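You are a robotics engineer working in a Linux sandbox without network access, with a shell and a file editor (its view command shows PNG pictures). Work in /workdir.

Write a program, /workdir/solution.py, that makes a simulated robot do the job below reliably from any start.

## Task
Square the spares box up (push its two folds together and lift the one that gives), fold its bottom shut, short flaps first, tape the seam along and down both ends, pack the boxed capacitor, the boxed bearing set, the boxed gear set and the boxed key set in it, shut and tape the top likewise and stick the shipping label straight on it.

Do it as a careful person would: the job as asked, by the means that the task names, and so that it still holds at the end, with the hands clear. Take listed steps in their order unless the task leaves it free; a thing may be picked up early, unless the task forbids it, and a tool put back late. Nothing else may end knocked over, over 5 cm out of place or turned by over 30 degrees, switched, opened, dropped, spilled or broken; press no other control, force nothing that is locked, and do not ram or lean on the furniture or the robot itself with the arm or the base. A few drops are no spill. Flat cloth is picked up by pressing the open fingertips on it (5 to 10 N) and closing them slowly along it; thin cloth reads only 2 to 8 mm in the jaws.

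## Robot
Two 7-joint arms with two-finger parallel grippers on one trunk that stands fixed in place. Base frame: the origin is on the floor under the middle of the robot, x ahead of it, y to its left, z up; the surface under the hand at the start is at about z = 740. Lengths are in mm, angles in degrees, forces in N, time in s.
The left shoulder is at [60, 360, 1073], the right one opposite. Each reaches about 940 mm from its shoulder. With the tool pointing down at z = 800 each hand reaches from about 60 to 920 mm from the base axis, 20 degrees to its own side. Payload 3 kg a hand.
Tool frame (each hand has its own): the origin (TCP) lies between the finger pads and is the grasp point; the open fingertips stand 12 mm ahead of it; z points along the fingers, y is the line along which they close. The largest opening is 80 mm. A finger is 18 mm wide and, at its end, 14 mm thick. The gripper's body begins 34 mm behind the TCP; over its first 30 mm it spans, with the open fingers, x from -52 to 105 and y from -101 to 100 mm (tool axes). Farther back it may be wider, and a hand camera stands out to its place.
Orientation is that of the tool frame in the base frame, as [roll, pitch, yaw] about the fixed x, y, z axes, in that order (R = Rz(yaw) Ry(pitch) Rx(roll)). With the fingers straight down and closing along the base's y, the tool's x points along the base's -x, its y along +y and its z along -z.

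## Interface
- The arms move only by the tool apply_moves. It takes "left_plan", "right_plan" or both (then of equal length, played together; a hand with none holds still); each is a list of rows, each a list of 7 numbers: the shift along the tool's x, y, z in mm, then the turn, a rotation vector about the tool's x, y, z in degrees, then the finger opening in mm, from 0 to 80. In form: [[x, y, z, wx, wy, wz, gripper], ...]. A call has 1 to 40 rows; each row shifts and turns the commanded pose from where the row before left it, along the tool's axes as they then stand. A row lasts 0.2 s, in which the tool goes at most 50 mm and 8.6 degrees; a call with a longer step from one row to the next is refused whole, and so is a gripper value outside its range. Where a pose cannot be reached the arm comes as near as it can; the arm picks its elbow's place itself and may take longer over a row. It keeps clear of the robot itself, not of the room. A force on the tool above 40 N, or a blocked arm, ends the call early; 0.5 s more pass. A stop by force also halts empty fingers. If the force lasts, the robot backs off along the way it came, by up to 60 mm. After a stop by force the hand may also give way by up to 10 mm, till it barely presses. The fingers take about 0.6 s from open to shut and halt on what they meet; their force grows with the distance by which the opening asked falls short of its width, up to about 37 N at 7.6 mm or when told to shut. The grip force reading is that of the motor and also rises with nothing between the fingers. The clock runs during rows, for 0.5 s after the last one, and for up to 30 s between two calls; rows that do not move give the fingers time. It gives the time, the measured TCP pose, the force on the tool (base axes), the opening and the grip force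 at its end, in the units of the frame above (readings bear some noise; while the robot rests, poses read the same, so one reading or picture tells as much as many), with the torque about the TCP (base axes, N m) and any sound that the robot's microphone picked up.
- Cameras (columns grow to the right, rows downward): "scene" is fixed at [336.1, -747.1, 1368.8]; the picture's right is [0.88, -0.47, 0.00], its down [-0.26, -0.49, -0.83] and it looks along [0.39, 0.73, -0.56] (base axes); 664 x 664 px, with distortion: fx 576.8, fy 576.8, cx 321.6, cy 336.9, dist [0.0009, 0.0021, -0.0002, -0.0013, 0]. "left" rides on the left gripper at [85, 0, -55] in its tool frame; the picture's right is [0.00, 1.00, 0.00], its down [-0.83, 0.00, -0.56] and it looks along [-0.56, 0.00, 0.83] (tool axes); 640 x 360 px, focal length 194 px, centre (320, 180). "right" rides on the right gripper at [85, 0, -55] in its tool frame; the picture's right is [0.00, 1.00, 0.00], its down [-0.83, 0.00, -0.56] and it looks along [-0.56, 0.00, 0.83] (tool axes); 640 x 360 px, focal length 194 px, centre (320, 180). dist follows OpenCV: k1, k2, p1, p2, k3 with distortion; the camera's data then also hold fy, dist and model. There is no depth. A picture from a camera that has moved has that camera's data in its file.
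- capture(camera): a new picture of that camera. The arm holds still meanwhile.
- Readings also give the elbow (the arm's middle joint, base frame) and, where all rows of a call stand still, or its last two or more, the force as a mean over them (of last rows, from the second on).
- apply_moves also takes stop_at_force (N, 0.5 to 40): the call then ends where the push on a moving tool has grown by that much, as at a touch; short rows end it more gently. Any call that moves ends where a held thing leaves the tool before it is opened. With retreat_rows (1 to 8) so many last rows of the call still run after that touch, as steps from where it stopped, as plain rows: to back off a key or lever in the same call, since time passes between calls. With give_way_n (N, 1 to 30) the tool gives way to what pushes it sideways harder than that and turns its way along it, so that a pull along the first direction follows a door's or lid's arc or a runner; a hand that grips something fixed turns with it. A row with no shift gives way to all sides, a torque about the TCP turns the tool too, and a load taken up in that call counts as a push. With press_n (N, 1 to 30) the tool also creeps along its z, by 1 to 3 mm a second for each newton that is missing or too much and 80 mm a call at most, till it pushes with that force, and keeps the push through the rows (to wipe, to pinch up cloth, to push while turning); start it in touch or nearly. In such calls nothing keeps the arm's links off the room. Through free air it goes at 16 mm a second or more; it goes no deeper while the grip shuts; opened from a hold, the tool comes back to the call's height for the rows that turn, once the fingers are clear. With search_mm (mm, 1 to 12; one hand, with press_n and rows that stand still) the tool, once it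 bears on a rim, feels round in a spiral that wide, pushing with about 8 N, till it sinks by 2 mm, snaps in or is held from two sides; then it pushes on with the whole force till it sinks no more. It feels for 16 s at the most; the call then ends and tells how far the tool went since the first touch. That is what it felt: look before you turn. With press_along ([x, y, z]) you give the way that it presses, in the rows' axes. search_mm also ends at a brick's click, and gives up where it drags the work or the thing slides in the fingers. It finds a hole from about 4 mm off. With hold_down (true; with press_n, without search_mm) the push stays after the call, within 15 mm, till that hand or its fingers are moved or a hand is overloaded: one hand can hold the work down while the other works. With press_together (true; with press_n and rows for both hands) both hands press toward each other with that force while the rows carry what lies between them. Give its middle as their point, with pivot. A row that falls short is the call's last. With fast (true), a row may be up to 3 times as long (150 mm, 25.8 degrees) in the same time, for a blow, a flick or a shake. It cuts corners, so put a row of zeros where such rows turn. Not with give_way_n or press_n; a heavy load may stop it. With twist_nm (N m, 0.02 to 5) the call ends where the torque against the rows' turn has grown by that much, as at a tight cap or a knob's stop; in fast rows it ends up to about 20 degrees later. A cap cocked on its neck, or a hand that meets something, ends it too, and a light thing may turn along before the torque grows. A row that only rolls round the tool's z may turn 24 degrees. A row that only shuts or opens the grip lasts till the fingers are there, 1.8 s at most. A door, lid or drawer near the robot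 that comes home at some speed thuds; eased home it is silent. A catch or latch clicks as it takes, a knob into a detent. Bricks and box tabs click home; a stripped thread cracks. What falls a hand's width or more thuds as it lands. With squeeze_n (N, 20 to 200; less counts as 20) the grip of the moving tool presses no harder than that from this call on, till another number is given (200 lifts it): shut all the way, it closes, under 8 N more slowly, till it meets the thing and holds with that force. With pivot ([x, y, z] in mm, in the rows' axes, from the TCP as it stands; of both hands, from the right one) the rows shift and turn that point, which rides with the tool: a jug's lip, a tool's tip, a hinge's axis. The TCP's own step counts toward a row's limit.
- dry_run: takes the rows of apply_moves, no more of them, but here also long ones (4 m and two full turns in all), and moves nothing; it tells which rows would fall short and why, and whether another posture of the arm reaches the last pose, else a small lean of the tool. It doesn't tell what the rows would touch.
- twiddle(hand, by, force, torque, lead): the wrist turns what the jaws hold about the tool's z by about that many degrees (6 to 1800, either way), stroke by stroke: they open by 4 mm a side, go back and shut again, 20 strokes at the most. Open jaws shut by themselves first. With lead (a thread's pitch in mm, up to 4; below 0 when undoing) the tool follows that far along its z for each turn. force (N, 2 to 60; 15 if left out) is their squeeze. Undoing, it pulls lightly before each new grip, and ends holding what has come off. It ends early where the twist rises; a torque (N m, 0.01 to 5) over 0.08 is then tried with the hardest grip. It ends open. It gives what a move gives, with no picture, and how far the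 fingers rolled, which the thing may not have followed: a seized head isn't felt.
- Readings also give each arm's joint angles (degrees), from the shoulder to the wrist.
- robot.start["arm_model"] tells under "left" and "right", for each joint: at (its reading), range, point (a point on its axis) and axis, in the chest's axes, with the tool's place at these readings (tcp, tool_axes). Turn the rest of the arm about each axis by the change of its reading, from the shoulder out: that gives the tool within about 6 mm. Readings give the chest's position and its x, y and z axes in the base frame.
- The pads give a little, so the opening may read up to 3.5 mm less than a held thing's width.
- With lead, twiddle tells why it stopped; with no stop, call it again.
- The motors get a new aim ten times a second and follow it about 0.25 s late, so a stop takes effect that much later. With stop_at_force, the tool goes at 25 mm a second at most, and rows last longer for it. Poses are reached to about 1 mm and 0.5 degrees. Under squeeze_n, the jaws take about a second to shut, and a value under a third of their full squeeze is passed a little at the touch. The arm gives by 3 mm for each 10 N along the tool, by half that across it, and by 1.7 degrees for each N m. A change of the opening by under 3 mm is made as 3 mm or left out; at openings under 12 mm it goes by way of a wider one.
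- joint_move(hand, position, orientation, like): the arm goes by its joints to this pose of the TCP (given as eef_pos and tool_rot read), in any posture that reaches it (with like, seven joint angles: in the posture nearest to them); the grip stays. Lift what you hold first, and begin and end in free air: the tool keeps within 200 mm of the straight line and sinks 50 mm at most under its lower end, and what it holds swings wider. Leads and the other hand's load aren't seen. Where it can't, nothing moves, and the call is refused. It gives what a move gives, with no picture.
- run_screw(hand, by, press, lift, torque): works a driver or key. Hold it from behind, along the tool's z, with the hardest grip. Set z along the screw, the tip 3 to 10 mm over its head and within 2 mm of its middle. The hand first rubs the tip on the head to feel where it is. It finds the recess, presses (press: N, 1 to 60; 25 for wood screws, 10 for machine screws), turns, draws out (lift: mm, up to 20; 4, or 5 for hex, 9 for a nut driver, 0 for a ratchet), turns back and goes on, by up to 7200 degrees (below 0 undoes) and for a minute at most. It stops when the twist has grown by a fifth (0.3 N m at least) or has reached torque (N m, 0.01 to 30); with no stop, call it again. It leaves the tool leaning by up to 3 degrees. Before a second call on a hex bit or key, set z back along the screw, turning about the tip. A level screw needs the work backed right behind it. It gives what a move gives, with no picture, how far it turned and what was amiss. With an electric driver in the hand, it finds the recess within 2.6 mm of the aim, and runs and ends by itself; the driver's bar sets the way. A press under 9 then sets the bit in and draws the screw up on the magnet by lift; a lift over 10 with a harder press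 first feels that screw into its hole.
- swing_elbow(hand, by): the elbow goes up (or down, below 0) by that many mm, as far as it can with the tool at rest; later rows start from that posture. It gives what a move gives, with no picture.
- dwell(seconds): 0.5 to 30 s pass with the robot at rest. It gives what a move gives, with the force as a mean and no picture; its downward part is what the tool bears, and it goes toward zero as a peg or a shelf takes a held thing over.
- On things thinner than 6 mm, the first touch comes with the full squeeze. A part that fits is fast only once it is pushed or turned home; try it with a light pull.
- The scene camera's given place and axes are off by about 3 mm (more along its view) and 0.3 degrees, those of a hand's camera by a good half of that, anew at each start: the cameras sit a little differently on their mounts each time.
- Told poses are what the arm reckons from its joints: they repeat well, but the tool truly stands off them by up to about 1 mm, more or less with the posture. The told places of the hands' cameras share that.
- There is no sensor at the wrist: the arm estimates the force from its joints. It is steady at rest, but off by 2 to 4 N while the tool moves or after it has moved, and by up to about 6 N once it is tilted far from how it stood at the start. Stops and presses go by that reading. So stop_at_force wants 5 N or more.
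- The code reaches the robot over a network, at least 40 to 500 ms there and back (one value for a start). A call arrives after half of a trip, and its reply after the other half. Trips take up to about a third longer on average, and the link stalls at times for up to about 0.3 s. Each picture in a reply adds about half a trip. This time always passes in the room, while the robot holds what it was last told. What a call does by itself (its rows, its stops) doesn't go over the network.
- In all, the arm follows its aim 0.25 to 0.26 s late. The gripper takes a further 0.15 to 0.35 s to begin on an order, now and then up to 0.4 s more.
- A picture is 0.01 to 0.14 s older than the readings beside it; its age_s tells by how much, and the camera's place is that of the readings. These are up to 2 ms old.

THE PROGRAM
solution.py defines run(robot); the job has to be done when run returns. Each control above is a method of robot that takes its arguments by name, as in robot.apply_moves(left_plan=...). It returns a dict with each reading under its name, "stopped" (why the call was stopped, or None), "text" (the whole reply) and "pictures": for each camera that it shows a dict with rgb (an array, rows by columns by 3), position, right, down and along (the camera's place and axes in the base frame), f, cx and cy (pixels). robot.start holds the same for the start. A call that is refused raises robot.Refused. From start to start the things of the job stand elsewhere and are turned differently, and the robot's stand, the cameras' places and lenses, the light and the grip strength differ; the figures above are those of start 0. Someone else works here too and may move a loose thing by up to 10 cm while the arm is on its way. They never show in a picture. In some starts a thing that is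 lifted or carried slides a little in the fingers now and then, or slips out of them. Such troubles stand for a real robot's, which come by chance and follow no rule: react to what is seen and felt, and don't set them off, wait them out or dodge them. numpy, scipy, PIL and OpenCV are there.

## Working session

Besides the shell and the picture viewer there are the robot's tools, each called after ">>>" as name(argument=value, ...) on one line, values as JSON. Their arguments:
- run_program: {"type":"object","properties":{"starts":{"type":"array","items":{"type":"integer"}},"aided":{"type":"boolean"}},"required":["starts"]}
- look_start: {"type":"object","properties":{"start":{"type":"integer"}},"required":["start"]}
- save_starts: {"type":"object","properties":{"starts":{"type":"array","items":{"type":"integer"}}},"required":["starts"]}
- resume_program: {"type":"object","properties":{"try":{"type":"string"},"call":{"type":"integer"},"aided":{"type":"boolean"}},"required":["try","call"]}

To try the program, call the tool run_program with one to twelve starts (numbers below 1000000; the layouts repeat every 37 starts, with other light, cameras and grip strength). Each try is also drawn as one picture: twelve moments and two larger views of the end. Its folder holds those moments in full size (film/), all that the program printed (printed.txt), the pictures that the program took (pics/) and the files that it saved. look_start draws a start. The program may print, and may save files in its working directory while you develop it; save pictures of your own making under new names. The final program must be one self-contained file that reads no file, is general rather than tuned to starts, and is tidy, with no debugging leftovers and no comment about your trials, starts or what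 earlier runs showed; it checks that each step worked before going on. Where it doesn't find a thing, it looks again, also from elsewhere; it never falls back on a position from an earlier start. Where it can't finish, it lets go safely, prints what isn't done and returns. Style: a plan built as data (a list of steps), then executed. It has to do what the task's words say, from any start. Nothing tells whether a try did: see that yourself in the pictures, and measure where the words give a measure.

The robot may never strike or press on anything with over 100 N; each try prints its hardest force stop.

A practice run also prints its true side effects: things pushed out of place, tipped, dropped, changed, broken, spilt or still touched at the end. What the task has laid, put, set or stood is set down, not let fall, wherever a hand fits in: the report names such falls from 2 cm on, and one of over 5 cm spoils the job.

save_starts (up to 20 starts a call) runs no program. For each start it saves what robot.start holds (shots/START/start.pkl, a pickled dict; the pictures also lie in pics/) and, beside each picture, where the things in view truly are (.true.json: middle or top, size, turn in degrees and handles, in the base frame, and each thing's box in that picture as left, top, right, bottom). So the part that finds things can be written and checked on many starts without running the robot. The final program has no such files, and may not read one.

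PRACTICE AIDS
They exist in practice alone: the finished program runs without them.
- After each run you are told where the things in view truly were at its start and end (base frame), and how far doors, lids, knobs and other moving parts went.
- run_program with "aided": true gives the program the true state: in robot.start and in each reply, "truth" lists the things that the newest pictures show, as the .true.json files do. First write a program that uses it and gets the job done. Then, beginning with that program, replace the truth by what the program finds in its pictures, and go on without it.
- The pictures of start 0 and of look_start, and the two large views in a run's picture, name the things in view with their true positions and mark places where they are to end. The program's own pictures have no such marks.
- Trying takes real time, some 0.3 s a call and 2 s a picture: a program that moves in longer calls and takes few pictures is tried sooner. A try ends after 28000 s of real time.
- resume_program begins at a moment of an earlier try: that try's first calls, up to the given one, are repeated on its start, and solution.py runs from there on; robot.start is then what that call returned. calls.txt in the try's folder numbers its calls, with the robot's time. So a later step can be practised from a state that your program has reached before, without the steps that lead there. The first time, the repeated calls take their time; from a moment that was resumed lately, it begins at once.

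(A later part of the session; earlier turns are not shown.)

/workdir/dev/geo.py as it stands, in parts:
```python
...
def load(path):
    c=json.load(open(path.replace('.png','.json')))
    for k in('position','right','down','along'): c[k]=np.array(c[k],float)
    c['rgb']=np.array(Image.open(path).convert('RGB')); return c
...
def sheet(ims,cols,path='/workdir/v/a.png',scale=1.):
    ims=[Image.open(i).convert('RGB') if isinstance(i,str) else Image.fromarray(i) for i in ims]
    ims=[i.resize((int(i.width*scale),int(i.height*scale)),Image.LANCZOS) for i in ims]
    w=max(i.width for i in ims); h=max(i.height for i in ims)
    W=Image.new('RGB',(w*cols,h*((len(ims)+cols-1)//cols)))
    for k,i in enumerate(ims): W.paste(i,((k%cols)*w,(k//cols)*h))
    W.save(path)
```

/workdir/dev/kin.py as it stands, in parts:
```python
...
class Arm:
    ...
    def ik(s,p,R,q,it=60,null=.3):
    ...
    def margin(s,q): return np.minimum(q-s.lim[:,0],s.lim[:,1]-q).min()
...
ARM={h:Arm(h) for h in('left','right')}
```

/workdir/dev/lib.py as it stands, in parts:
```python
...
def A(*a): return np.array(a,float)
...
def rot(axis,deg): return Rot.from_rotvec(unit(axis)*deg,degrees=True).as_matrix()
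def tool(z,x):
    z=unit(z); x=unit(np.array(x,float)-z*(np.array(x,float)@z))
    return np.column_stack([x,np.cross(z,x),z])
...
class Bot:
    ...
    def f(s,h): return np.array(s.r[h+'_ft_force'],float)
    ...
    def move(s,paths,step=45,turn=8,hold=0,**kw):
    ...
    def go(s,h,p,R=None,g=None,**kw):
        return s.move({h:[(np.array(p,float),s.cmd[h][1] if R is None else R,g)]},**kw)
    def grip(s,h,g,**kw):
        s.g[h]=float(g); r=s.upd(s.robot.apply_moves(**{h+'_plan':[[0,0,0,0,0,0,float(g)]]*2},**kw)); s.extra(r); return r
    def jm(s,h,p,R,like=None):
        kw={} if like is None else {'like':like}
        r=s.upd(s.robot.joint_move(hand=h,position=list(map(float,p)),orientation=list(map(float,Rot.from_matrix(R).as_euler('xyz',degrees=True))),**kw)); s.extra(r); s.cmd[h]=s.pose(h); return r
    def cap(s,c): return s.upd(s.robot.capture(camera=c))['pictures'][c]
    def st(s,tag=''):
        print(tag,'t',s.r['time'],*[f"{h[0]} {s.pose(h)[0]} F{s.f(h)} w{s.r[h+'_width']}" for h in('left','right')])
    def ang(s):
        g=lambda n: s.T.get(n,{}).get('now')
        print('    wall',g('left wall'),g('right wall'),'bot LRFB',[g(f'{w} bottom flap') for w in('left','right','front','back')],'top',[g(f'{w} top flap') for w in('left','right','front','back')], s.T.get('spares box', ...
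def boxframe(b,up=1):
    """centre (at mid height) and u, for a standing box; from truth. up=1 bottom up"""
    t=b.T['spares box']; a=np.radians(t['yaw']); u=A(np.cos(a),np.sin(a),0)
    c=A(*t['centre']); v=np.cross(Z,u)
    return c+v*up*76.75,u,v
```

View /workdir/v/a.png

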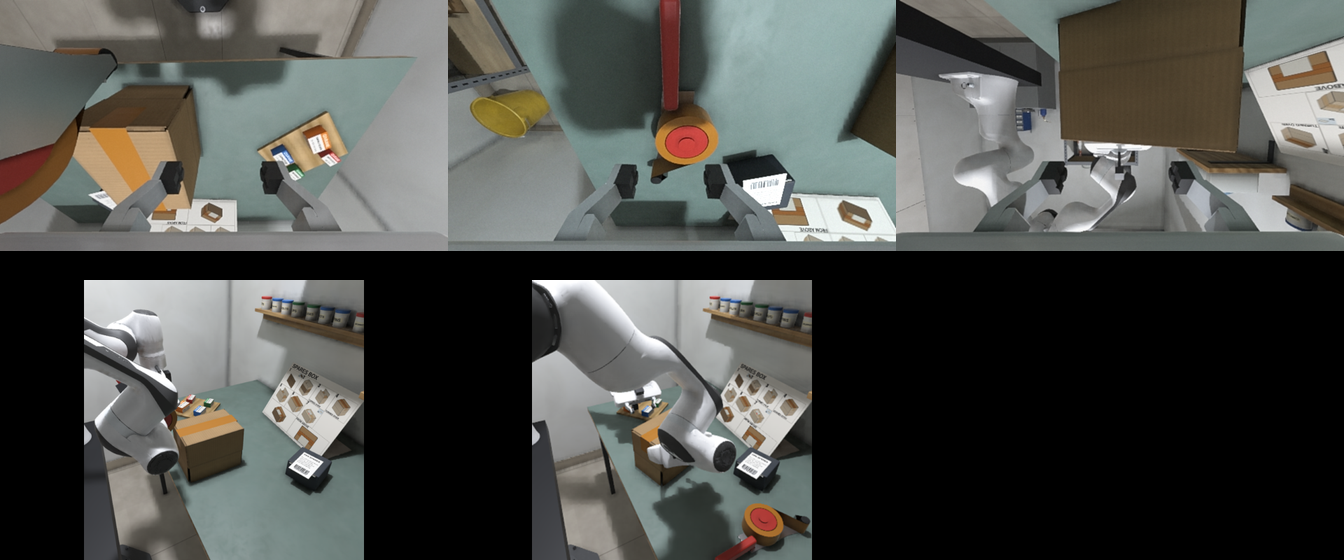

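```bash
cd /workdir
cat > solution.py <<'E'
import sys; sys.path.insert(0,'/workdir/dev')
from lib import *
def run(robot):
    b=Bot(robot)
    def rep(tag,c='left'): b.st(tag); b.cap(c); b.ang()
    p=A(661-36,-474-18,767)
    b.go('right',b.cmd['right'][0]+Z*130)
    b.move({'right':[(A(420,-330,1150),tool(Y,Z-X)),(A(600,-420,1000),tool(Y,-X)),(p+Z*100,tool(-Z,-X))],'left':[(A(500,200,1050),tool(-Z,Y))]*3},turn=6)
    b.go('right',p+Z*15,step=20); b.go('right',p,step=3,hold=2); b.grip('right',50); b.go('right',p+Z*200); rep('gun')
    c,u,v=boxframe(b)
    zc=110
    def hand(h,th,gap,lift=0):
        s=1 if h=='left' else -1; T=np.radians(th); Q=rot(-v,th)
        H=113.5*abs(np.sin(T))+max(zc*np.cos(T),-(180.5-zc)*np.cos(T))+lift
        x0=Q@Z; z0=-v*s; lam=np.radians(-30*np.cos(T))
        zz=z0*np.cos(lam)+x0*np.sin(lam)
        return A(c[0],c[1],740+H)+v*s*(78.5+7*abs(np.sin(lam))+gap)-zz*12,tool(zz,x0),80
    S=('left','right')
    b.move({h:[hand(h,0,60,150),hand(h,0,20)] for h in S}); rep('at'); print(b.r['left_joint angles'],b.r['right_joint angles'])
    b.move({h:[hand(h,0,-4)] for h in S},step=4,hold=2); rep('clamp')
    for a0 in (0,60,120):
        b.move({h:[hand(h,th,-4,10) for th in range(a0,a0+61,6)] for h in S},step=15); rep(a0+60); print(b.r['left_joint angles'],b.r['right_joint angles'])
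    b.move({h:[hand(h,180,-4,1)] for h in S},step=3,hold=2); rep('down')
    b.move({h:[hand(h,180,20,1),hand(h,180,60,200)] for h in S},step=25); rep('free'); b.cap('scene')
E
```

```text
(no output)
```

>>> resume_program(try="031_start4", call=191, aided=true)

```text
start 4: the program ran to its end; ended at 381 s after 22 calls; force stops 0; side effects: none; picture: runs/033_start4/film.png
truly, at the start (base frame, mm): spares box middle [537.0, 22.0, 742.0], turned -87.0 degrees; boxed capacitor middle [654.0, 286.0, 767.0], turned 37.0 degrees; spares box inside top [492.0, 19.0, 818.0], turned -87.0 degrees; boxed bearing set middle [736.0, 347.0, 766.0], turned 42.0 degrees; boxed gear set middle [589.0, 368.0, 769.0], turned 32.0 degrees; boxed key set middle [665.0, 437.0, 765.0], turned 48.0 degrees; shipping label middle [817.0, -300.0, 815.0], turned -72.0 degrees; spares box back bottom flap middle [456.0, -133.0, 751.0], turned to 0.0 degrees (shut 90.0, open 0.0); spares box back wall middle [545.0, -128.0, 751.0], turned to 178.0 degrees (shut 90.0, open 0.0); spares box front bottom flap middle [448.0, 17.0, 742.0], turned to 0.0 degrees (shut 90.0, open 0.0); spares box left bottom flap middle [450.0, 52.0, 748.0], turned to 0.0 degrees (shut 90.0, open 0.0); spares box left wall middle [535.0, 57.0, 748.0], turned to 2.0 degrees (shut 90.0, open 0.0); spares box right bottom flap middle [462.0, -168.0, 744.0], turned to -0.0 degrees (shut 90.0, open 0.0); spares box right wall middle [547.0, -163.0, 744.0], turned to 2.0 degrees (shut 90.0, open 0.0); spares box back top flap middle [633.0, -123.0, 751.0], turned to 0.0 degrees (shut 90.0, open 0.0); spares box front top flap middle [626.0, 26.0, 742.0], turned to 0.0 degrees (shut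 90.0, open 0.0)
truly, at the end (base frame, mm): spares box middle [552.0, -124.0, 866.0], turned -1.0 degrees; boxed capacitor middle [654.0, 286.0, 767.0], turned 37.0 degrees; spares box inside top [554.0, -47.0, 911.0], turned -1.0 degrees; boxed bearing set middle [736.0, 347.0, 766.0], turned 42.0 degrees; boxed gear set middle [589.0, 368.0, 769.0], turned 32.0 degrees; boxed key set middle [665.0, 437.0, 765.0], turned 48.0 degrees; shipping label middle [817.0, -300.0, 815.0], turned -72.0 degrees; spares box back bottom flap middle [555.0, -8.0, 917.0], turned to 90.3 degrees (shut 90.0, open 0.0); spares box front bottom flap middle [553.0, -85.0, 917.0], turned to 90.3 degrees (shut 90.0, open 0.0); spares box back wall middle [556.0, 30.0, 866.0], turned to 90.3 degrees (shut 90.0, open 0.0); spares box left bottom flap middle [480.0, -46.0, 913.0], turned to 90.0 degrees (shut 90.0, open 0.0); spares box left wall middle [442.0, -45.0, 866.0], turned to 89.7 degrees (shut 90.0, open 0.0); spares box right wall middle [666.0, -49.0, 866.0], turned to 89.7 degrees (shut 90.0, open 0.0); spares box front top flap middle [552.0, -123.0, 778.0], turned to 0.2 degrees (shut 90.0, open 0.0); spares box left top flap middle [441.0, -45.0, 782.0], turned to -1.2 degrees (shut 90.0, open 0.0); picking board middle [658.0, 360.0, 746.0], turned 40.0 degrees
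truly, parts that move: spares box back bottom flap turns from 90 (shut) to 0 (open) degrees: 0 at the start, 0 to 90.3 on the way, 90.3 at the end; spares box back wall turns from 90 (shut) to 0 (open) degrees: 178 at the start, 90.3 to 178 on the way, 90.3 at the end; spares box front bottom flap turns from 90 (shut) to 0 (open) degrees: 0 at the start, 0 to 90.3 on the way, 90.3 at the end; spares box left bottom flap turns from 90 (shut) to 0 (open) degrees: 0 at the start, 0 to 90 on the way, 90 at the end; spares box left wall turns from 90 (shut) to 0 (open) degrees: 2 at the start, 2 to 89.7 on the way, 89.7 at the end; spares box right bottom flap turns from 90 (shut) to 0 (open) degrees: -0 at the start, -0 to 90 on the way, 90 at the end; spares box right wall turns from 90 (shut) to 0 (open) degrees: 2 at the start, 2 to 89.7 on the way, 89.7 at the end; spares box back top flap turns from 90 (shut) to 0 (open) degrees: 0 at the start, 0 to 1.1 on the way, 0.1 at the end
gun t 354.8 l [ 500.2  200.3 1048.5] F[ 1.9 -0.3  1.3] w59.8 r [ 624.9 -490.9  967.5] F[0.5 0.4 1.1] w50.0
    wall 89.7 89.7 bot LRFB [90.0, 90.0, 90.3, 90.3] top [-1.2, None, None, 1.1] [547.0, -124.0, 866.0] -1.0 90
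at t 361.4 l [550.   65.4 855.6] F[ 0.9 -0.4 -1.2] w80.1 r [ 545.6 -159.6  855.2] F[-3.7  0.  -0.6] w80.1
    wall 89.7 89.7 bot LRFB [90.0, 90.0, 90.3, 90.3] top [-1.2, None, 0.8, 1.1] [547.0, -124.0, 866.0] -1.0 90
[-17.8, 32.7, 38.9, 125.8, 76.9, 39.5, 35.4] [35.1, 25.9, -28.5, 130.6, 89.7, 69.8, 30.2]
clamp t 364.4 l [551.1  46.9 854.3] F[-0.1  9.4 -0.7] w80.1 r [ 547.7 -140.2  855.1] F[-3.8 -9.4 -0.8] w80.1
    wall 89.7 89.7 bot LRFB [90.0, 90.0, 90.3, 90.3] top [-1.2, None, 0.8, 1.1] [546.0, -123.0, 866.0] -1.0 90
60 t 367.8 l [547.3  45.3 904.1] F[-0.9  7.7  2.9] w79.4 r [ 544.3 -139.   905.3] F[-4.2 -7.1  6. ] w79.4
    wall 89.7 89.7 bot LRFB [90.0, 90.0, 90.3, 90.3] top [-1.2, None, 0.2, 0.6] [551.0, -124.0, 866.0] -1.0 90
[-24.6, 32.4, 43.6, 130.6, 104.4, 53.4, -43.7] [33.4, 23.1, -28.0, 137.9, 110.2, 84.3, -36.5]
120 t 371.1 l [553.9  46.  883.6] F[ 0.5 12.6  4. ] w80.1 r [ 550.  -139.5  884.4] F[-4.5 -9.5  0. ] w80.1
    wall 89.7 89.7 bot LRFB [90.0, 90.0, 90.3, 90.3] top [-1.2, None, -0.1, 0.0] [558.0, -123.0, 889.0] -1.0 90
[-18.5, 42.0, 34.7, 115.7, 70.3, 66.8, -86.3] [31.4, 38.3, -31.3, 118.9, 89.6, 102.9, -92.7]
180 t 374.6 l [550.5  46.2 824.6] F[1.4 9.9 0. ] w80.1 r [ 547.  -141.   825.1] F[-1.7 -8.2  0.3] w80.1
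    wall 89.7 89.7 bot LRFB [90.0, 90.0, 90.3, 90.3] top [-1.2, None, 0.2, 0.1] [552.0, -124.0, 866.0] -1.0 90
[-15.5, 38.8, 39.1, 122.8, 77.5, 35.3, -147.0] [44.3, 33.3, -35.4, 128.5, 96.8, 73.7, -151.3]
down t 376.7 l [551.   46.5 815.5] F[ 0.3 11.4 -1.2] w80.1 r [ 546.9 -140.5  816. ] F[ -2.2 -10.6   0.9] w80.1
    wall 89.7 89.7 bot LRFB [90.0, 90.0, 90.3, 90.3] top [-1.2, 0.2, 0.2, 0.1] [552.0, -124.0, 866.0] -1.0 90
free t 379.8 l [ 551.3  105.9 1015.2] F[ 1.2 -0.1 -0.3] w80.1 r [ 545.5 -199.2 1015.7] F[-2.   3.8 -2.5] w80.1
    wall 89.7 89.7 bot LRFB [90.0, 90.0, 90.3, 90.3] top [-1.2, 0.2, 0.2, 0.1] [552.0, -124.0, 866.0] -1.0 90
```

```bash
cd /workdir; ls runs/033_start4/pics runs/033_start4/film; python3 -c "
import sys,glob; sys.path.insert(0,'dev')
from geo import *
d='runs/033_start4/'
sheet(sorted(glob.glob(d+'pics/*left.png'))[1:],3,scale=.7)"
```

```text
runs/033_start4/film:
00_337s.png
01_337s.png
02_338s.png
03_338s.png
04_338s.png
05_361s.png
06_361s.png
07_380s.png
08_380s.png
09_380s.png
10_381s.png
11_381s.png

runs/033_start4/pics:
239_scene.json
239_scene.png
246_left.json
246_left.png
249_left.json
249_left.png
251_left.json
251_left.png
253_left.json
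253_left.png
255_left.json
255_left.png
257_left.json
257_left.png
259_left.json
259_left.png
261_left.json
261_left.png
262_scene.json
262_scene.png
```

View /workdir/v/a.png

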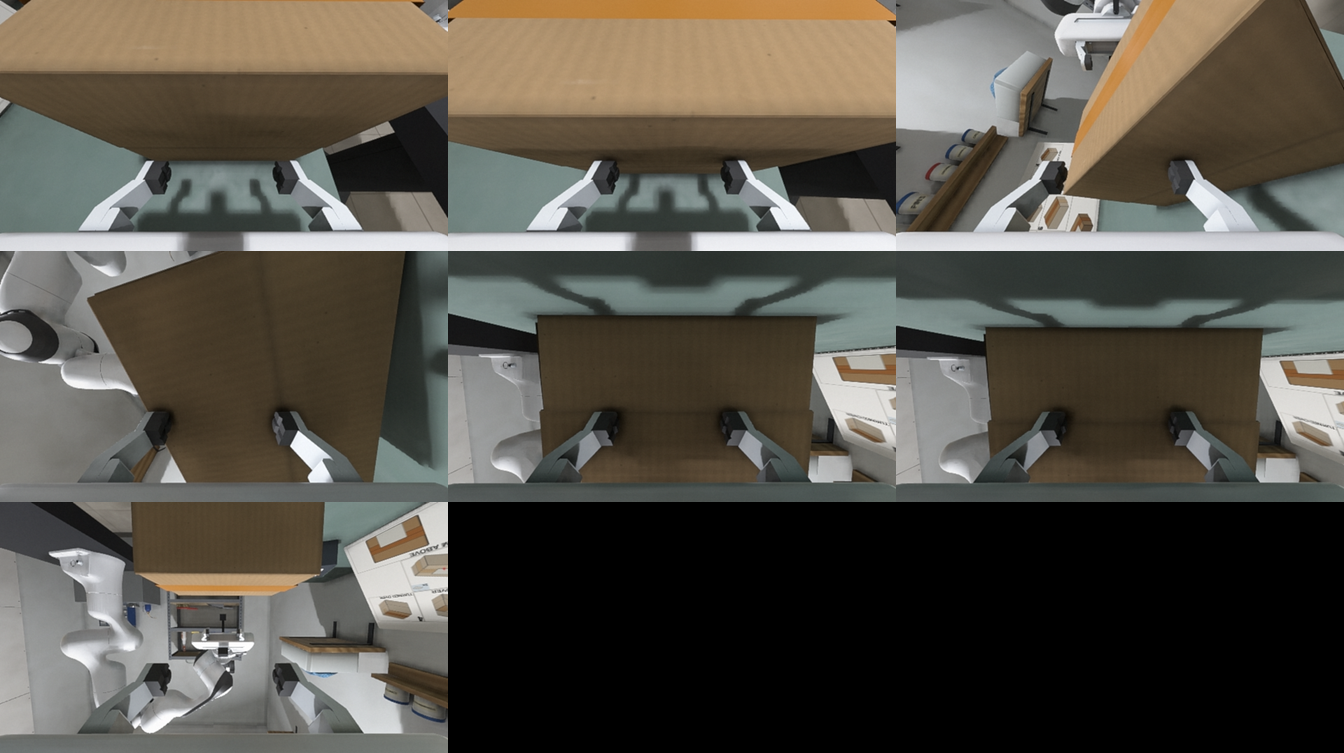

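```bash
cd /workdir; cat > solution.py <<'E'
import sys; sys.path.insert(0,'/workdir/dev')
from lib import *
def run(robot):
    b=Bot(robot)
    def rep(tag,c='left'): b.st(tag); b.cap(c); b.ang()
    b.cap('left')
    c,u,v=boxframe(b)
    zc=108
    def hand(h,th,gap,lift=0,L=5):
        s=1 if h=='left' else -1; T=np.radians(th); Q=rot(v,th)
        H=113.5*abs(np.sin(T))+max(zc*np.cos(T),-(180.5-zc)*np.cos(T))+lift
        x0=Q@-Z; z0=-v*s; lam=np.radians(L*np.cos(T))
        zz=z0*np.cos(lam)+x0*np.sin(lam)
        return A(c[0],c[1],740+H)+v*s*(78.5+7*abs(np.sin(lam))+gap)-zz*12,tool(zz,x0),80
    S=('left','right')
    b.move({h:[hand(h,0,80,150,20),hand(h,0,20,0,20)] for h in S}); rep('at'); print(b.r['left_joint angles'],b.r['right_joint angles'])
    for L in (25,20,15,10,5):
        b.move({h:[hand(h,0,6,0,L),hand(h,0,-4,0,L),hand(h,0,-4,12,L)] for h in S},step=4,hold=2); rep(f'lean {L}')
        b.move({h:[hand(h,0,-4,0,L)] for h in S},step=4,hold=2)
    for a0 in (0,60,120):
        b.move({h:[hand(h,th,-4,10) for th in range(a0,a0+61,6)] for h in S},step=15); rep(a0+60); print(b.r['left_joint angles'],b.r['right_joint angles'])
    b.move({h:[hand(h,180,-4,1)] for h in S},step=3,hold=2); rep('down')
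    b.move({h:[hand(h,180,20,1),hand(h,180,60,200)] for h in S},step=25); rep('free'); b.cap('scene')
E
grep -n . runs/033_start4/calls.txt | sed -n '190,202p'
```

```text
190:190 337.2 s capture
191:191 337.6 s capture
192:192 339.2 s apply_moves
193:193 347.5 s apply_moves
194:194 349.3 s apply_moves
195:195 351.4 s apply_moves
196:196 353.0 s apply_moves
197:197 354.8 s apply_moves
198:198 355.0 s capture
199:199 361.4 s apply_moves
200:200 361.7 s capture
201:201 364.4 s apply_moves
202:202 364.6 s capture
```

>>> resume_program(try="033_start4", call=197, aided=true)

```text
start 4: the program ran to its end; ended at 402 s after 29 calls; force stops 0; side effects: none; picture: runs/034_start4/film.png
truly, at the start (base frame, mm): spares box middle [537.0, 22.0, 742.0], turned -87.0 degrees; boxed capacitor middle [654.0, 286.0, 767.0], turned 37.0 degrees; spares box inside top [492.0, 19.0, 818.0], turned -87.0 degrees; boxed bearing set middle [736.0, 347.0, 766.0], turned 42.0 degrees; boxed gear set middle [589.0, 368.0, 769.0], turned 32.0 degrees; boxed key set middle [665.0, 437.0, 765.0], turned 48.0 degrees; shipping label middle [817.0, -300.0, 815.0], turned -72.0 degrees; spares box back bottom flap middle [456.0, -133.0, 751.0], turned to 0.0 degrees (shut 90.0, open 0.0); spares box back wall middle [545.0, -128.0, 751.0], turned to 178.0 degrees (shut 90.0, open 0.0); spares box front bottom flap middle [448.0, 17.0, 742.0], turned to 0.0 degrees (shut 90.0, open 0.0); spares box left bottom flap middle [450.0, 52.0, 748.0], turned to 0.0 degrees (shut 90.0, open 0.0); spares box left wall middle [535.0, 57.0, 748.0], turned to 2.0 degrees (shut 90.0, open 0.0); spares box right bottom flap middle [462.0, -168.0, 744.0], turned to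 -0.0 degrees (shut 90.0, open 0.0); spares box right wall middle [547.0, -163.0, 744.0], turned to 2.0 degrees (shut 90.0, open 0.0); spares box back top flap middle [633.0, -123.0, 751.0], turned to 0.0 degrees (shut 90.0, open 0.0); spares box front top flap middle [626.0, 26.0, 742.0], turned to 0.0 degrees (shut 90.0, open 0.0)
truly, at the end (base frame, mm): spares box middle [549.0, -124.0, 792.0], turned 179.0 degrees; boxed capacitor middle [654.0, 286.0, 767.0], turned 37.0 degrees; boxed bearing set middle [736.0, 347.0, 766.0], turned 42.0 degrees; boxed gear set middle [589.0, 368.0, 769.0], turned 32.0 degrees; boxed key set middle [665.0, 437.0, 765.0], turned 48.0 degrees; shipping label middle [817.0, -300.0, 815.0], turned -72.0 degrees; spares box back top flap middle [552.0, 29.0, 881.0], turned to 0.5 degrees (shut 90.0, open 0.0); spares box front top flap middle [549.0, -124.0, 881.0], turned to 0.7 degrees (shut 90.0, open 0.0); spares box right top flap middle [439.0, -45.0, 877.0], turned to 0.2 degrees (shut 90.0, open 0.0); spares box left top flap middle [663.0, -50.0, 877.0], turned to -1.2 degrees (shut 90.0, open 0.0); spares box back wall middle [552.0, 29.0, 792.0], turned to 90.3 degrees (shut 90.0, open 0.0); spares box right wall middle [438.0, -45.0, 792.0], turned to 89.7 degrees (shut 90.0, open 0.0); spares box left wall middle [662.0, -50.0, 792.0], turned to 89.7 degrees (shut 90.0, open 0.0); spares box back bottom flap middle [551.0, -9.0, 742.0], turned to 90.2 degrees (shut 90.0, open 0.0); spares box front bottom flap middle [550.0, -86.0, 742.0], turned to 90.2 degrees (shut 90.0, open 0.0); spares box right bottom flap middle [477.0, -46.0, 746.0], turned to 89.9 degrees (shut 90.0, open 0.0)
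truly, parts that move: spares box back bottom flap turns from 90 (shut) to 0 (open) degrees: 0 at the start, 0 to 90.3 on the way, 90.2 at the end; spares box back wall turns from 90 (shut) to 0 (open) degrees: 178 at the start, 90.3 to 178 on the way, 90.3 at the end; spares box front bottom flap turns from 90 (shut) to 0 (open) degrees: 0 at the start, 0 to 90.3 on the way, 90.2 at the end; spares box left bottom flap turns from 90 (shut) to 0 (open) degrees: 0 at the start, 0 to 90 on the way, 89.9 at the end; spares box left wall turns from 90 (shut) to 0 (open) degrees: 2 at the start, 2 to 89.7 on the way, 89.7 at the end; spares box right bottom flap turns from 90 (shut) to 0 (open) degrees: -0 at the start, -0 to 90 on the way, 89.9 at the end; spares box right wall turns from 90 (shut) to 0 (open) degrees: 2 at the start, 2 to 89.7 on the way, 89.7 at the end; spares box back top flap turns from 90 (shut) to 0 (open) degrees: 0 at the start, 0 to 1.1 on the way, 0.5 at the end
29.0, 92.7, 78.9, -154.7]
lean 25 t 363.2 l [551.   46.7 864.5] F[ 1.6  9.3 -1.6] w80.1 r [ 548.7 -140.   865.8] F[-2.3 -7.6 -0.9] w80.1
    wall 89.7 89.7 bot LRFB [90.0, 90.0, 90.3, 90.3] top [None, None, 0.8, 1.1] [546.0, -123.0, 866.0] -1.0 90
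lean 20 t 368.2 l [551.2  46.7 863.6] F[ 1.2  8.  -1.2] w80.1 r [ 548.4 -139.6  864.7] F[-2.3 -7.6 -1.2] w80.1
    wall 89.7 89.7 bot LRFB [90.0, 90.0, 90.3, 90.3] top [None, None, 0.8, 1.1] [546.0, -123.0, 866.0] -1.0 90
lean 15 t 373.3 l [550.4  45.7 862.5] F[ 0.8  9.3 -1.6] w80.1 r [ 548.6 -139.6  864.2] F[-3.4 -7.1 -1.4] w80.1
    wall 89.7 89.7 bot LRFB [90.0, 90.0, 90.3, 90.3] top [None, None, 0.7, 1.0] [546.0, -123.0, 879.0] -1.0 90
lean 10 t 378.4 l [550.4  45.4 861.2] F[ 0.4  8.9 -2.8] w80.1 r [ 549.1 -139.   862.5] F[-4.1 -8.3 -3. ] w80.1
    wall 89.7 89.7 bot LRFB [90.0, 90.0, 90.3, 90.3] top [None, None, 0.7, 0.9] [547.0, -123.0, 878.0] -1.0 90
lean 5 t 383.6 l [550.3  44.7 860.6] F[ 0.5  7.4 -1. ] w80.1 r [ 549.  -138.1  861.9] F[-1.6 -6.7 -3. ] w80.1
    wall 89.7 89.7 bot LRFB [89.9, 89.9, 90.3, 90.3] top [None, None, 0.7, 0.8] [546.0, -123.0, 878.0] -1.0 90
60 t 388.9 l [551.3  44.  902.6] F[ 0.4  8.4 -1.8] w80.1 r [ 549.1 -137.9  902.2] F[-1.9 -5.7 -2.4] w80.1
    wall 89.7 89.7 bot LRFB [89.9, 89.9, 90.2, 90.2] top [None, None, 0.7, 0.5] [562.0, -124.0, 913.0] -2.0 90
[-16.8, 37.1, 31.9, 122.2, 87.7, 69.5, -95.4] [18.9, 30.9, -17.5, 127.0, 95.9, 95.8, -96.1]
120 t 392.3 l [550.6  44.5 884.7] F[1.8 8.1 0. ] w80.1 r [ 547.2 -138.   885.2] F[-2.8 -5.5 -4.1] w80.1
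    wall 89.7 89.7 bot LRFB [89.9, 89.9, 90.2, 90.2] top [None, 0.2, 0.7, 0.5] [564.0, -124.0, 879.0] 180.0 91
[-16.8, 38.5, 32.1, 123.7, 92.6, 67.2, -39.9] [17.3, 31.5, -15.2, 128.9, 99.4, 93.1, -38.6]
180 t 395.6 l [550.9  45.1 823.1] F[ 3.3  7.8 -2.1] w80.1 r [ 547.7 -137.9  823.8] F[-4.6 -4.9 -1.3] w80.1
    wall 89.7 89.7 bot LRFB [89.9, 89.9, 90.2, 90.2] top [None, 0.2, 0.7, 0.5] [550.0, -124.0, 806.0] 179.0 91
[-13.5, 46.2, 28.8, 118.5, 87.7, 64.0, 19.1] [15.9, 40.1, -13.2, 123.5, 97.5, 91.4, 18.4]
down t 397.8 l [551.3  45.1 813.7] F[ 1.8  8.5 -1.4] w80.1 r [ 547.8 -137.6  815.1] F[-3.9 -6.3 -1. ] w80.1
    wall 89.7 89.7 bot LRFB [89.9, 89.9, 90.2, 90.2] top [None, 0.2, 0.7, 0.5] [550.0, -123.0, 797.0] 179.0 91
free t 400.9 l [ 550.6  104.8 1012.4] F[ 1.3  0.1 -1. ] w80.1 r [ 546.7 -198.6 1014.2] F[-2.   1.9 -2.5] w80.1
    wall 89.7 89.7 bot LRFB [89.9, 89.9, 90.2, 90.2] top [-1.2, 0.2, 0.7, 0.5] [549.0, -124.0, 792.0] 179.0 90
```

```bash
cd /workdir
cat runs/022_start4/solution.py; tail -3 runs/034_start4/calls.txt; python3 -c "
import json
for t in json.load(open('shots/4/pics/000_scene.true.json')):
    if 'inside' in t['name'] or 'boxed cap' in t['name'] or 'label' in t['name'] or 'front top' in t['name']: print(t)"
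```

```text
import sys; sys.path.insert(0,'/workdir/dev')
from lib import *
def run(robot):
    b=Bot(robot)
    def rep(tag,c='left'): b.st(tag); b.cap(c); b.ang()
    b.move({'left':[(A(545,200,1100),tool(-Z,Y),80)]})
    b.cap('left')
    c,u,v=boxframe(b); S={'left':-1,'right':1}
    def tip(h,s,z):
        d=u*S[h]; zz=unit(-d*1.1-Z); return c+d*(110-s)+Z*(47+z)-zz*12,tool(zz,-v),0
    def arc(f,h,a0,a1,r,w): return [f(h,r*np.sin(np.radians(t))-w*np.cos(np.radians(t)),r*np.cos(np.radians(t))+w*np.sin(np.radians(t))) for t in np.linspace(a0,a1,int(abs(a1-a0)/10)+2)]
    b.move({h:[(b.cmd[h][0]+Z*30+u*S[h]*80,tool(-Z,-v),0),tip(h,-60,110),tip(h,-25,45)] for h in S})
    b.move({h:arc(tip,h,-10,116,42,10) for h in S},step=10,hold=2); rep('short')
    robot.dwell(seconds=15)
    b.move({h:[tip(h,20,40),tip(h,-10,110)] for h in S}); rep('back')
    def pinch(h,ang,z,g):
        Q=rot(Z,ang); return c+Q@(u*S[h]*85-v*S[h]*76.75)+Z*(127.5+z),Q@tool(-Z,u*S[h]),g
    b.move({h:[pinch(h,0,70,40)] for h in S}); rep('above')
    b.move({h:[pinch(h,0,-5,40)] for h in S},step=20); b.move({h:[pinch(h,0,-5,0)] for h in S},hold=5); rep('pinch')
    b.move({h:[pinch(h,a,-5,0) for a in range(5,91,5)] for h in S}); rep('turned')
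    b.move({h:[pinch(h,90,-5,40)] for h in S},hold=4); b.move({h:[pinch(h,90,70,40)] for h in S}); rep('free')
    c,u,v=boxframe(b); print(c,u,v)
    def tipl(h,s,z):
        d=-v*S[h]; zz=-d*np.sin(.7)-Z*np.cos(.7); return c+d*(75-s)+Z*(50.5+z)-zz*12,tool(zz,d),50
    b.move({h:[tipl(h,-70,130),tipl(h,-25,50)] for h in S}); rep('at')
    for a0,a1 in((-10,10),(10,20),(20,40),(40,70),(70,90)):
        r=b.move({h:arc(tipl,h,a0,a1,48,9) for h in S},step=5,hold=2); rep(a1)
        if r['stopped']: return
    b.move({h:[tipl(h,20,50),tipl(h,-30,130)] for h in S}); rep('free')
224 400.9 s apply_moves
225 401.2 s capture
226 401.5 s captureTraceback (most recent call last):
  File "<string>", line 4, in <module>
    if 'inside' in t['name'] or 'boxed cap' in t['name'] or 'label' in t['name'] or 'front top' in t['name']: print(t)
                   ~^^^^^^^^
TypeError: string indices must be integers, not 'str'
```

```bash
cd /workdir; python3 -c "
import json
d=json.load(open('shots/4/pics/000_scene.true.json'))
print(d.keys())
for k,v in d.items():
    if isinstance(v,list):
        for t in v:
            if isinstance(t,dict) and any(s in t.get('name','') for s in ('inside','boxed cap','label','front top','goal')): print(k,t)
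    else: print(k,v)"
cat > solution.py <<'E'
import sys; sys.path.insert(0,'/workdir/dev')
from lib import *
def run(robot):
    b=Bot(robot)
    def rep(tag,c='left'): b.st(tag); b.cap(c); b.ang()
    b.move({'left':[(A(520,130,1080),tool(-Z,Y),40)],'right':[(A(560,-220,1080),tool(-Z,-Y),40)]})
    b.cap('left')
    c,u,v=boxframe(b); u=-u; v=-v; print(c,u,v, b.T.get('inside'))
    S={'left':1,'right':-1}
    # left: flap +v at the -u end ; right: flap -v at the +u end
    def pinch(h,ang,z,g,out=0):
        Q=rot(Z,ang); s=S[h]; F=rot(u,-s*out)
        return c+Q@(-u*s*85+v*s*76.75+Z*50.5+F@Z*(77+z)),Q@F@tool(-Z,-u*s),g
    b.move({h:[pinch(h,0,70,40)] for h in S}); rep('above'); print(b.r['left_joint angles'],b.r['right_joint angles'])
    b.move({h:[pinch(h,0,-5,40)] for h in S},step=20); b.move({h:[pinch(h,0,-5,0)] for h in S},hold=5); rep('pinch')
    for o in (5,10,15,20):
        r=b.move({h:[pinch(h,0,-5,0,o)] for h in S},step=3,hold=2); rep(o)
        if r['stopped'] or abs(b.f('left')[1])>15: break
    robot.dwell(seconds=5)
    b.move({h:[pinch(h,0,-5,40,o)] for h in S},hold=4); rep('open')
E
```

```text
dict_keys(['time_s', 'things'])
time_s 0.0
things {'name': 'boxed capacitor', 'centre': [654.0, 286.0, 767.0], 'size': [62.0, 42.0, 30.0], 'yaw': 37.0, 'tilt': 0, 'foot_top_z': [752.0, 782.0]}
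things {'name': 'spares box inside', 'top': [492.0, 19.0, 818.0], 'size': [208.0, 138.0], 'yaw': -87.0}
things {'name': 'shipping label', 'centre': [817.0, -300.0, 815.0], 'size': [76.0, 114.0, 0.0], 'yaw': -72.0, 'tilt': 0, 'foot_top_z': [814.0, 816.0], 'box': [485, 408, 568, 472]}
things {'name': 'spares box front top flap', 'centre': [626.0, 26.0, 742.0], 'handles': [[655.0, 28.0, 742.0]], 'moves': 'turns', 'axis': [0.05, -1.0, 0.0], 'pivot': [587.0, 24.0, 742.0], 'now': 0.0, 'shut_open': [90.0, 0.0], 'box': [306, 355, 342, 406]}
```

>>> resume_program(try="034_start4", call=224, aided=true)

```text
start 4: the program ran to its end; ended at 433 s after 22 calls; force stops 0; side effects: none; picture: runs/035_start4/film.png
truly, at the start (base frame, mm): spares box middle [537.0, 22.0, 742.0], turned -87.0 degrees; boxed capacitor middle [654.0, 286.0, 767.0], turned 37.0 degrees; spares box inside top [492.0, 19.0, 818.0], turned -87.0 degrees; boxed bearing set middle [736.0, 347.0, 766.0], turned 42.0 degrees; boxed gear set middle [589.0, 368.0, 769.0], turned 32.0 degrees; boxed key set middle [665.0, 437.0, 765.0], turned 48.0 degrees; shipping label middle [817.0, -300.0, 815.0], turned -72.0 degrees; spares box back bottom flap middle [456.0, -133.0, 751.0], turned to 0.0 degrees (shut 90.0, open 0.0); spares box back wall middle [545.0, -128.0, 751.0], turned to 178.0 degrees (shut 90.0, open 0.0); spares box front bottom flap middle [448.0, 17.0, 742.0], turned to 0.0 degrees (shut 90.0, open 0.0); spares box left bottom flap middle [450.0, 52.0, 748.0], turned to 0.0 degrees (shut 90.0, open 0.0); spares box left wall middle [535.0, 57.0, 748.0], turned to 2.0 degrees (shut 90.0, open 0.0); spares box right bottom flap middle [462.0, -168.0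, 744.0], turned to -0.0 degrees (shut 90.0, open 0.0); spares box right wall middle [547.0, -163.0, 744.0], turned to 2.0 degrees (shut 90.0, open 0.0); spares box back top flap middle [633.0, -123.0, 751.0], turned to 0.0 degrees (shut 90.0, open 0.0); spares box front top flap middle [626.0, 26.0, 742.0], turned to 0.0 degrees (shut 90.0, open 0.0)
truly, at the end (base frame, mm): spares box middle [549.0, -124.0, 792.0], turned 179.0 degrees; boxed capacitor middle [654.0, 286.0, 767.0], turned 37.0 degrees; spares box inside top [551.0, -47.0, 748.0], turned 179.0 degrees; boxed bearing set middle [736.0, 347.0, 766.0], turned 42.0 degrees; boxed gear set middle [589.0, 368.0, 769.0], turned 32.0 degrees; boxed key set middle [665.0, 437.0, 765.0], turned 48.0 degrees; shipping label middle [817.0, -300.0, 815.0], turned -72.0 degrees; spares box right top flap middle [439.0, -45.0, 877.0], turned to 0.2 degrees (shut 90.0, open 0.0); spares box back top flap middle [552.0, 29.0, 881.0], turned to 0.5 degrees (shut 90.0, open 0.0); spares box front top flap middle [549.0, -124.0, 881.0], turned to 0.7 degrees (shut 90.0, open 0.0); spares box right wall middle [438.0, -45.0, 792.0], turned to 89.7 degrees (shut 90.0, open 0.0); spares box back wall middle [552.0, 29.0, 792.0], turned to 90.3 degrees (shut 90.0, open 0.0); spares box left top flap middle [663.0, -50.0, 877.0], turned to -1.2 degrees (shut 90.0, open 0.0); spares box right bottom flap middle [477.0, -46.0, 746.0], turned to 89.9 degrees (shut 90.0, open 0.0); spares box back bottom flap middle [551.0, -9.0, 742.0], turned to 90.2 degrees (shut 90.0, open 0.0); spares box front bottom flap middle [550.0, -86.0, 742.0], turned to 90.2 degrees (shut 90.0, open 0.0)
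truly, parts that move: spares box back bottom flap turns from 90 (shut) to 0 (open) degrees: 0 at the start, 0 to 90.3 on the way, 90.2 at the end; spares box back wall turns from 90 (shut) to 0 (open) degrees: 178 at the start, 90.3 to 178 on the way, 90.3 at the end; spares box front bottom flap turns from 90 (shut) to 0 (open) degrees: 0 at the start, 0 to 90.3 on the way, 90.2 at the end; spares box left bottom flap turns from 90 (shut) to 0 (open) degrees: 0 at the start, 0 to 90 on the way, 89.9 at the end; spares box left wall turns from 90 (shut) to 0 (open) degrees: 2 at the start, 2 to 89.7 on the way, 89.7 at the end; spares box right bottom flap turns from 90 (shut) to 0 (open) degrees: -0 at the start, -0 to 89.9 on the way, 89.9 at the end; spares box right wall turns from 90 (shut) to 0 (open) degrees: 2 at the start, 2 to 89.7 on the way, 89.7 at the end; spares box back top flap turns from 90 (shut) to 0 (open) degrees: 0 at the start, 0 to 1.1 on the way, 0.5 at the end
ch, approached as far as the arm can: row 3 (row 3: joint 5, 6 at its end (1 is at the shoulder); short by 3.0 mm and 1.0 degrees)
5 t 415.2 l [ 502.1   40.2 1019.7] F[ 0.8 -0.3  0.7] w0.0 r [ 564.  -225.6 1049.9] F[-0.7  0.1 -0.7] w0.0
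    wall 89.7 89.7 bot LRFB [89.9, 89.9, 90.2, 90.2] top [-1.2, 0.2, 0.7, 0.5] [549.0, -124.0, 792.0] 179.0 90
  OFF left [ 30.6 135.   95.8] 36.0 [-4.5, 10.0, 39.2, 117.5, 10.3, 62.1, -6.2]
  OFF right [-63.4  58.8 128.4] 47.9 [134.7, -14.6, -114.0, 112.1, 161.5, -32.9, 72.6]
  >> right hand out of reach, approached as far as the arm can: row 3 (row 3: joint 5, 6 at its end (1 is at the shoulder); short by 3.0 mm and 1.0 degrees)
10 t 418.6 l [ 494.8   25.  1009.2] F[-0.3 -1.1  1. ] w0.0 r [ 567.7 -232.7 1041.8] F[0.1 0.4 0. ] w0.0
    wall 89.7 89.7 bot LRFB [89.9, 89.9, 90.2, 90.2] top [-1.2, 0.2, 0.7, 0.5] [549.0, -124.0, 792.0] 179.0 90
  OFF left [ 23.5 113.6  84.6] 31.1 [-2.9, 10.3, 39.4, 119.6, 10.5, 57.3, -0.7]
  OFF right [-59.3  57.5 121.1] 43.0 [134.6, -16.8, -115.3, 111.4, 162.9, -32.8, 65.4]
  >> right hand out of reach, approached as far as the arm can: row 3 (row 3: joint 5, 6 at its end (1 is at the shoulder); short by 3.0 mm and 1.0 degrees)
15 t 421.9 l [487.8   9.7 996.6] F[-0.2 -1.6  0.2] w0.0 r [ 571.7 -240.1 1033.1] F[-0.7 -0.6 -0.7] w0.0
    wall 89.7 89.7 bot LRFB [89.9, 89.9, 90.2, 90.2] top [-1.2, 0.2, 0.7, 0.5] [549.0, -124.0, 792.0] 179.0 90
  OFF left [18.2 93.9 74.2] 27.5 [-1.6, 11.2, 39.4, 121.2, 11.3, 52.7, 3.5]
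  OFF right [-55.9  55.9 114.2] 39.0 [132.3, -19.9, -113.7, 111.2, 161.7, -32.8, 61.0]
  >> right hand out of reach, approached as far as the arm can: row 3 (row 3: joint 5, 6 at its end (1 is at the shoulder); short by 3.0 mm and 1.0 degrees)
20 t 425.3 l [482.6  -4.  984.4] F[ 1.1 -0.1  0.9] w0.0 r [ 575.  -247.7 1024.4] F[-1.2  0.1  1.2] w0.0
    wall 89.7 89.7 bot LRFB [89.9, 89.9, 90.2, 90.2] top [-1.2, 0.2, 0.7, 0.5] [549.0, -124.0, 792.0] 179.0 90
  OFF left [14.4 75.3 59.8] 22.0 [0.4, 12.9, 39.4, 122.5, 11.7, 47.0, 9.4]
  OFF right [-55.   53.  110.2] 37.6 [132.9, -20.1, -115.6, 110.9, 164.2, -32.5, 56.5]
  >> right hand out of reach, approached as far as the arm can: row 1 (row 1: joint 5, 6 at its end (1 is at the shoulder); short by 23.0 mm and 7.0 degrees)
open t 432.9 l [478.8 -22.6 970. ] F[ 1.1 -0.4  0.6] w39.9 r [ 575.9 -250.6 1020.4] F[-0.5  1.2  0. ] w39.9
    wall 89.7 89.7 bot LRFB [89.9, 89.9, 90.2, 90.2] top [-1.2, 0.2, 0.7, 0.5] [549.0, -124.0, 792.0] 179.0 90
```

```bash
cd /workdir; head -14 runs/035_start4/printed.txt | cut -c1-260; grep -B1 -A3 "^free" runs/034_start4/printed.txt | cut -c1-200; head -4 runs/034_start4/printed.txt
```

```text
  OFF left [  6.7  -4.7 -13.8] 39.0 [-13.9, 10.8, 37.5, 106.4, 9.3, 85.8, -38.9]
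  OFF right [ -4.1   5.9 -17.4] 46.9 [136.8, -8.2, -114.2, 113.2, 163.0, -33.0, 86.7]
  >> right hand out of reach, approached as far as the arm can: row 18 (row 18: joint 5, 6 at its end (1 is at the shoulder); short by 3.0 mm and 8.0 degrees)
[ 547.7 -200.7  792. ] [ 1. -0. -0.] [ 0.  1. -0.] None
  OFF left [ 55.8 220.2  67.2] 57.5 [-11.7, 9.8, 38.0, 109.3, 10.3, 80.1, -30.5]
  OFF right [-74.1  63.   72.8] 60.8 [135.9, -8.7, -113.6, 113.0, 163.2, -33.0, 85.2]
  >> right hand out of reach, approached as far as the arm can: row 1 (row 1: joint 5, 6 at its end (1 is at the shoulder); short by 12.0 mm and 6.0 degrees)
above t 408.3 l [ 519.8   97.7 1056.7] F[ 2.  -0.8  0.9] w39.9 r [ 557.2 -216.  1062.3] F[-1.3  0.6  0. ] w39.9
    wall 89.7 89.7 bot LRFB [89.9, 89.9, 90.2, 90.2] top [-1.2, 0.2, 0.7, 0.5] [549.0, -124.0, 792.0] 179.0 90
[-11.7, 9.8, 38.0, 109.3, 10.3, 80.1, -30.5] [135.9, -8.7, -113.6, 113.0, 163.2, -33.0, 85.2]
  OFF left [ 52.4 203.6 132.8] 53.5 [-10.2, 10.0, 38.3, 110.6, 10.2, 76.8, -25.3]
  OFF right [-72.8  60.7 144.8] 59.4 [135.4, -9.3, -113.3, 113.2, 162.6, -32.6, 83.7]
  >> right hand out of reach, approached as far as the arm can: row 1 (row 1: joint 5, 6 at its end (1 is at the shoulder); short by 8.0 mm and 3.0 degrees)
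  OFF left [ 45.7 178.3 116.4] 46.6 [-7.6, 10.1, 38.7, 113.3, 9.7, 70.5, -16.5]
    wall 89.7 89.7 bot LRFB [89.9, 89.9, 90.2, 90.2] top [None, 0.2, 0.7, 0.5] [550.0, -123.0, 797.0] 179.0 91
free t 400.9 l [ 550.6  104.8 1012.4] F[ 1.3  0.1 -1. ] w80.1 r [ 546.7 -198.6 1014.2] F[-2.   1.9 -2.5] w80.1
    wall 89.7 89.7 bot LRFB [89.9, 89.9, 90.2, 90.2] top [-1.2, 0.2, 0.7, 0.5] [549.0, -124.0, 792.0] 179.0 90
at t 359.6 l [549.5  65.3 853.1] F[ 0.8  0.7 -1.3] w80.1 r [ 547.2 -159.   853. ] F[-2.1  1.7 -1.1] w80.1
    wall 89.7 89.7 bot LRFB [90.0, 90.0, 90.3, 90.3] top [None, None, 0.8, 1.1] [547.0, -124.0, 866.0] -1.0 90
[-11.5, 33.4, 28.6, 124.5, 85.0, 53.2, -152.5] [25.7, 29.3, -22.2, 129.0, 92.7, 78.9, -154.7]
lean 25 t 363.2 l [551.   46.7 864.5] F[ 1.6  9.3 -1.6] w80.1 r [ 548.7 -140.   865.8] F[-2.3 -7.6 -0.9] w80.1
```

```bash
cd /workdir; cat >> dev/lib.py <<'E'
from kin import ARM
def posture(h,p,R):
    best=None
    for q7 in(20,-70,-160,100):
        q,e=ARM[h].ik(np.array(p,float),R,[10,10,5,120,0,65,q7],it=40)
        cost=e*10+np.sum(((q-A(10,10,5,120,0,65,-45))/A(80,60,60,80,120,100,200))**2)+max(0,15-ARM[h].margin(q))
        if best is None or cost<best[0]: best=(cost,q,e)
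    return best[1],best[2]
def fly(b,h,p,R):
    q,e=posture(h,p,R); t=b.r['time']
    b.jm(h,p,R,like=[float(x) for x in q]); b.cmd[h]=(np.array(p,float),R)
    return q
E
cat > solution.py <<'E'
import sys; sys.path.insert(0,'/workdir/dev')
from lib import *
def run(robot):
    b=Bot(robot)
    def rep(tag,c='left'): b.st(tag); b.cap(c); b.ang()
    b.cap('left')
    c,u,v=boxframe(b,-1); u=-u; v=-v; print(c,u,v, b.T.get('inside'))
    S={'left':1,'right':-1}
    # left: flap +v at the -u end ; right: flap -v at the +u end
    def pinch(h,ang,z,g,out=0):
        Q=rot(Z,ang); s=S[h]; F=rot(u,-s*out)
        return c+Q@(-u*s*85+v*s*76.75+Z*50.5+F@Z*(77+z)),Q@F@tool(-Z,-u*s),g
    for h in S:
        q=fly(b,h,*pinch(h,0,130,40)[:2]); print(q,b.r[h+'_joint angles'],b.r['time'])
    b.move({h:[pinch(h,0,70,40)] for h in S}); rep('above')
    b.move({h:[pinch(h,0,-5,40)] for h in S},step=20); b.move({h:[pinch(h,0,-5,0)] for h in S},hold=5); rep('pinch')
    for o in (5,10,15,20):
        r=b.move({h:[pinch(h,0,-5,0,o)] for h in S},step=3,hold=2); rep(o)
        if r['stopped'] or abs(b.f('left')[1])>15: break
    robot.dwell(seconds=5)
    b.move({h:[pinch(h,0,-5,40,o)] for h in S},hold=4); rep('open')
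E
```

```text
(no output)
```

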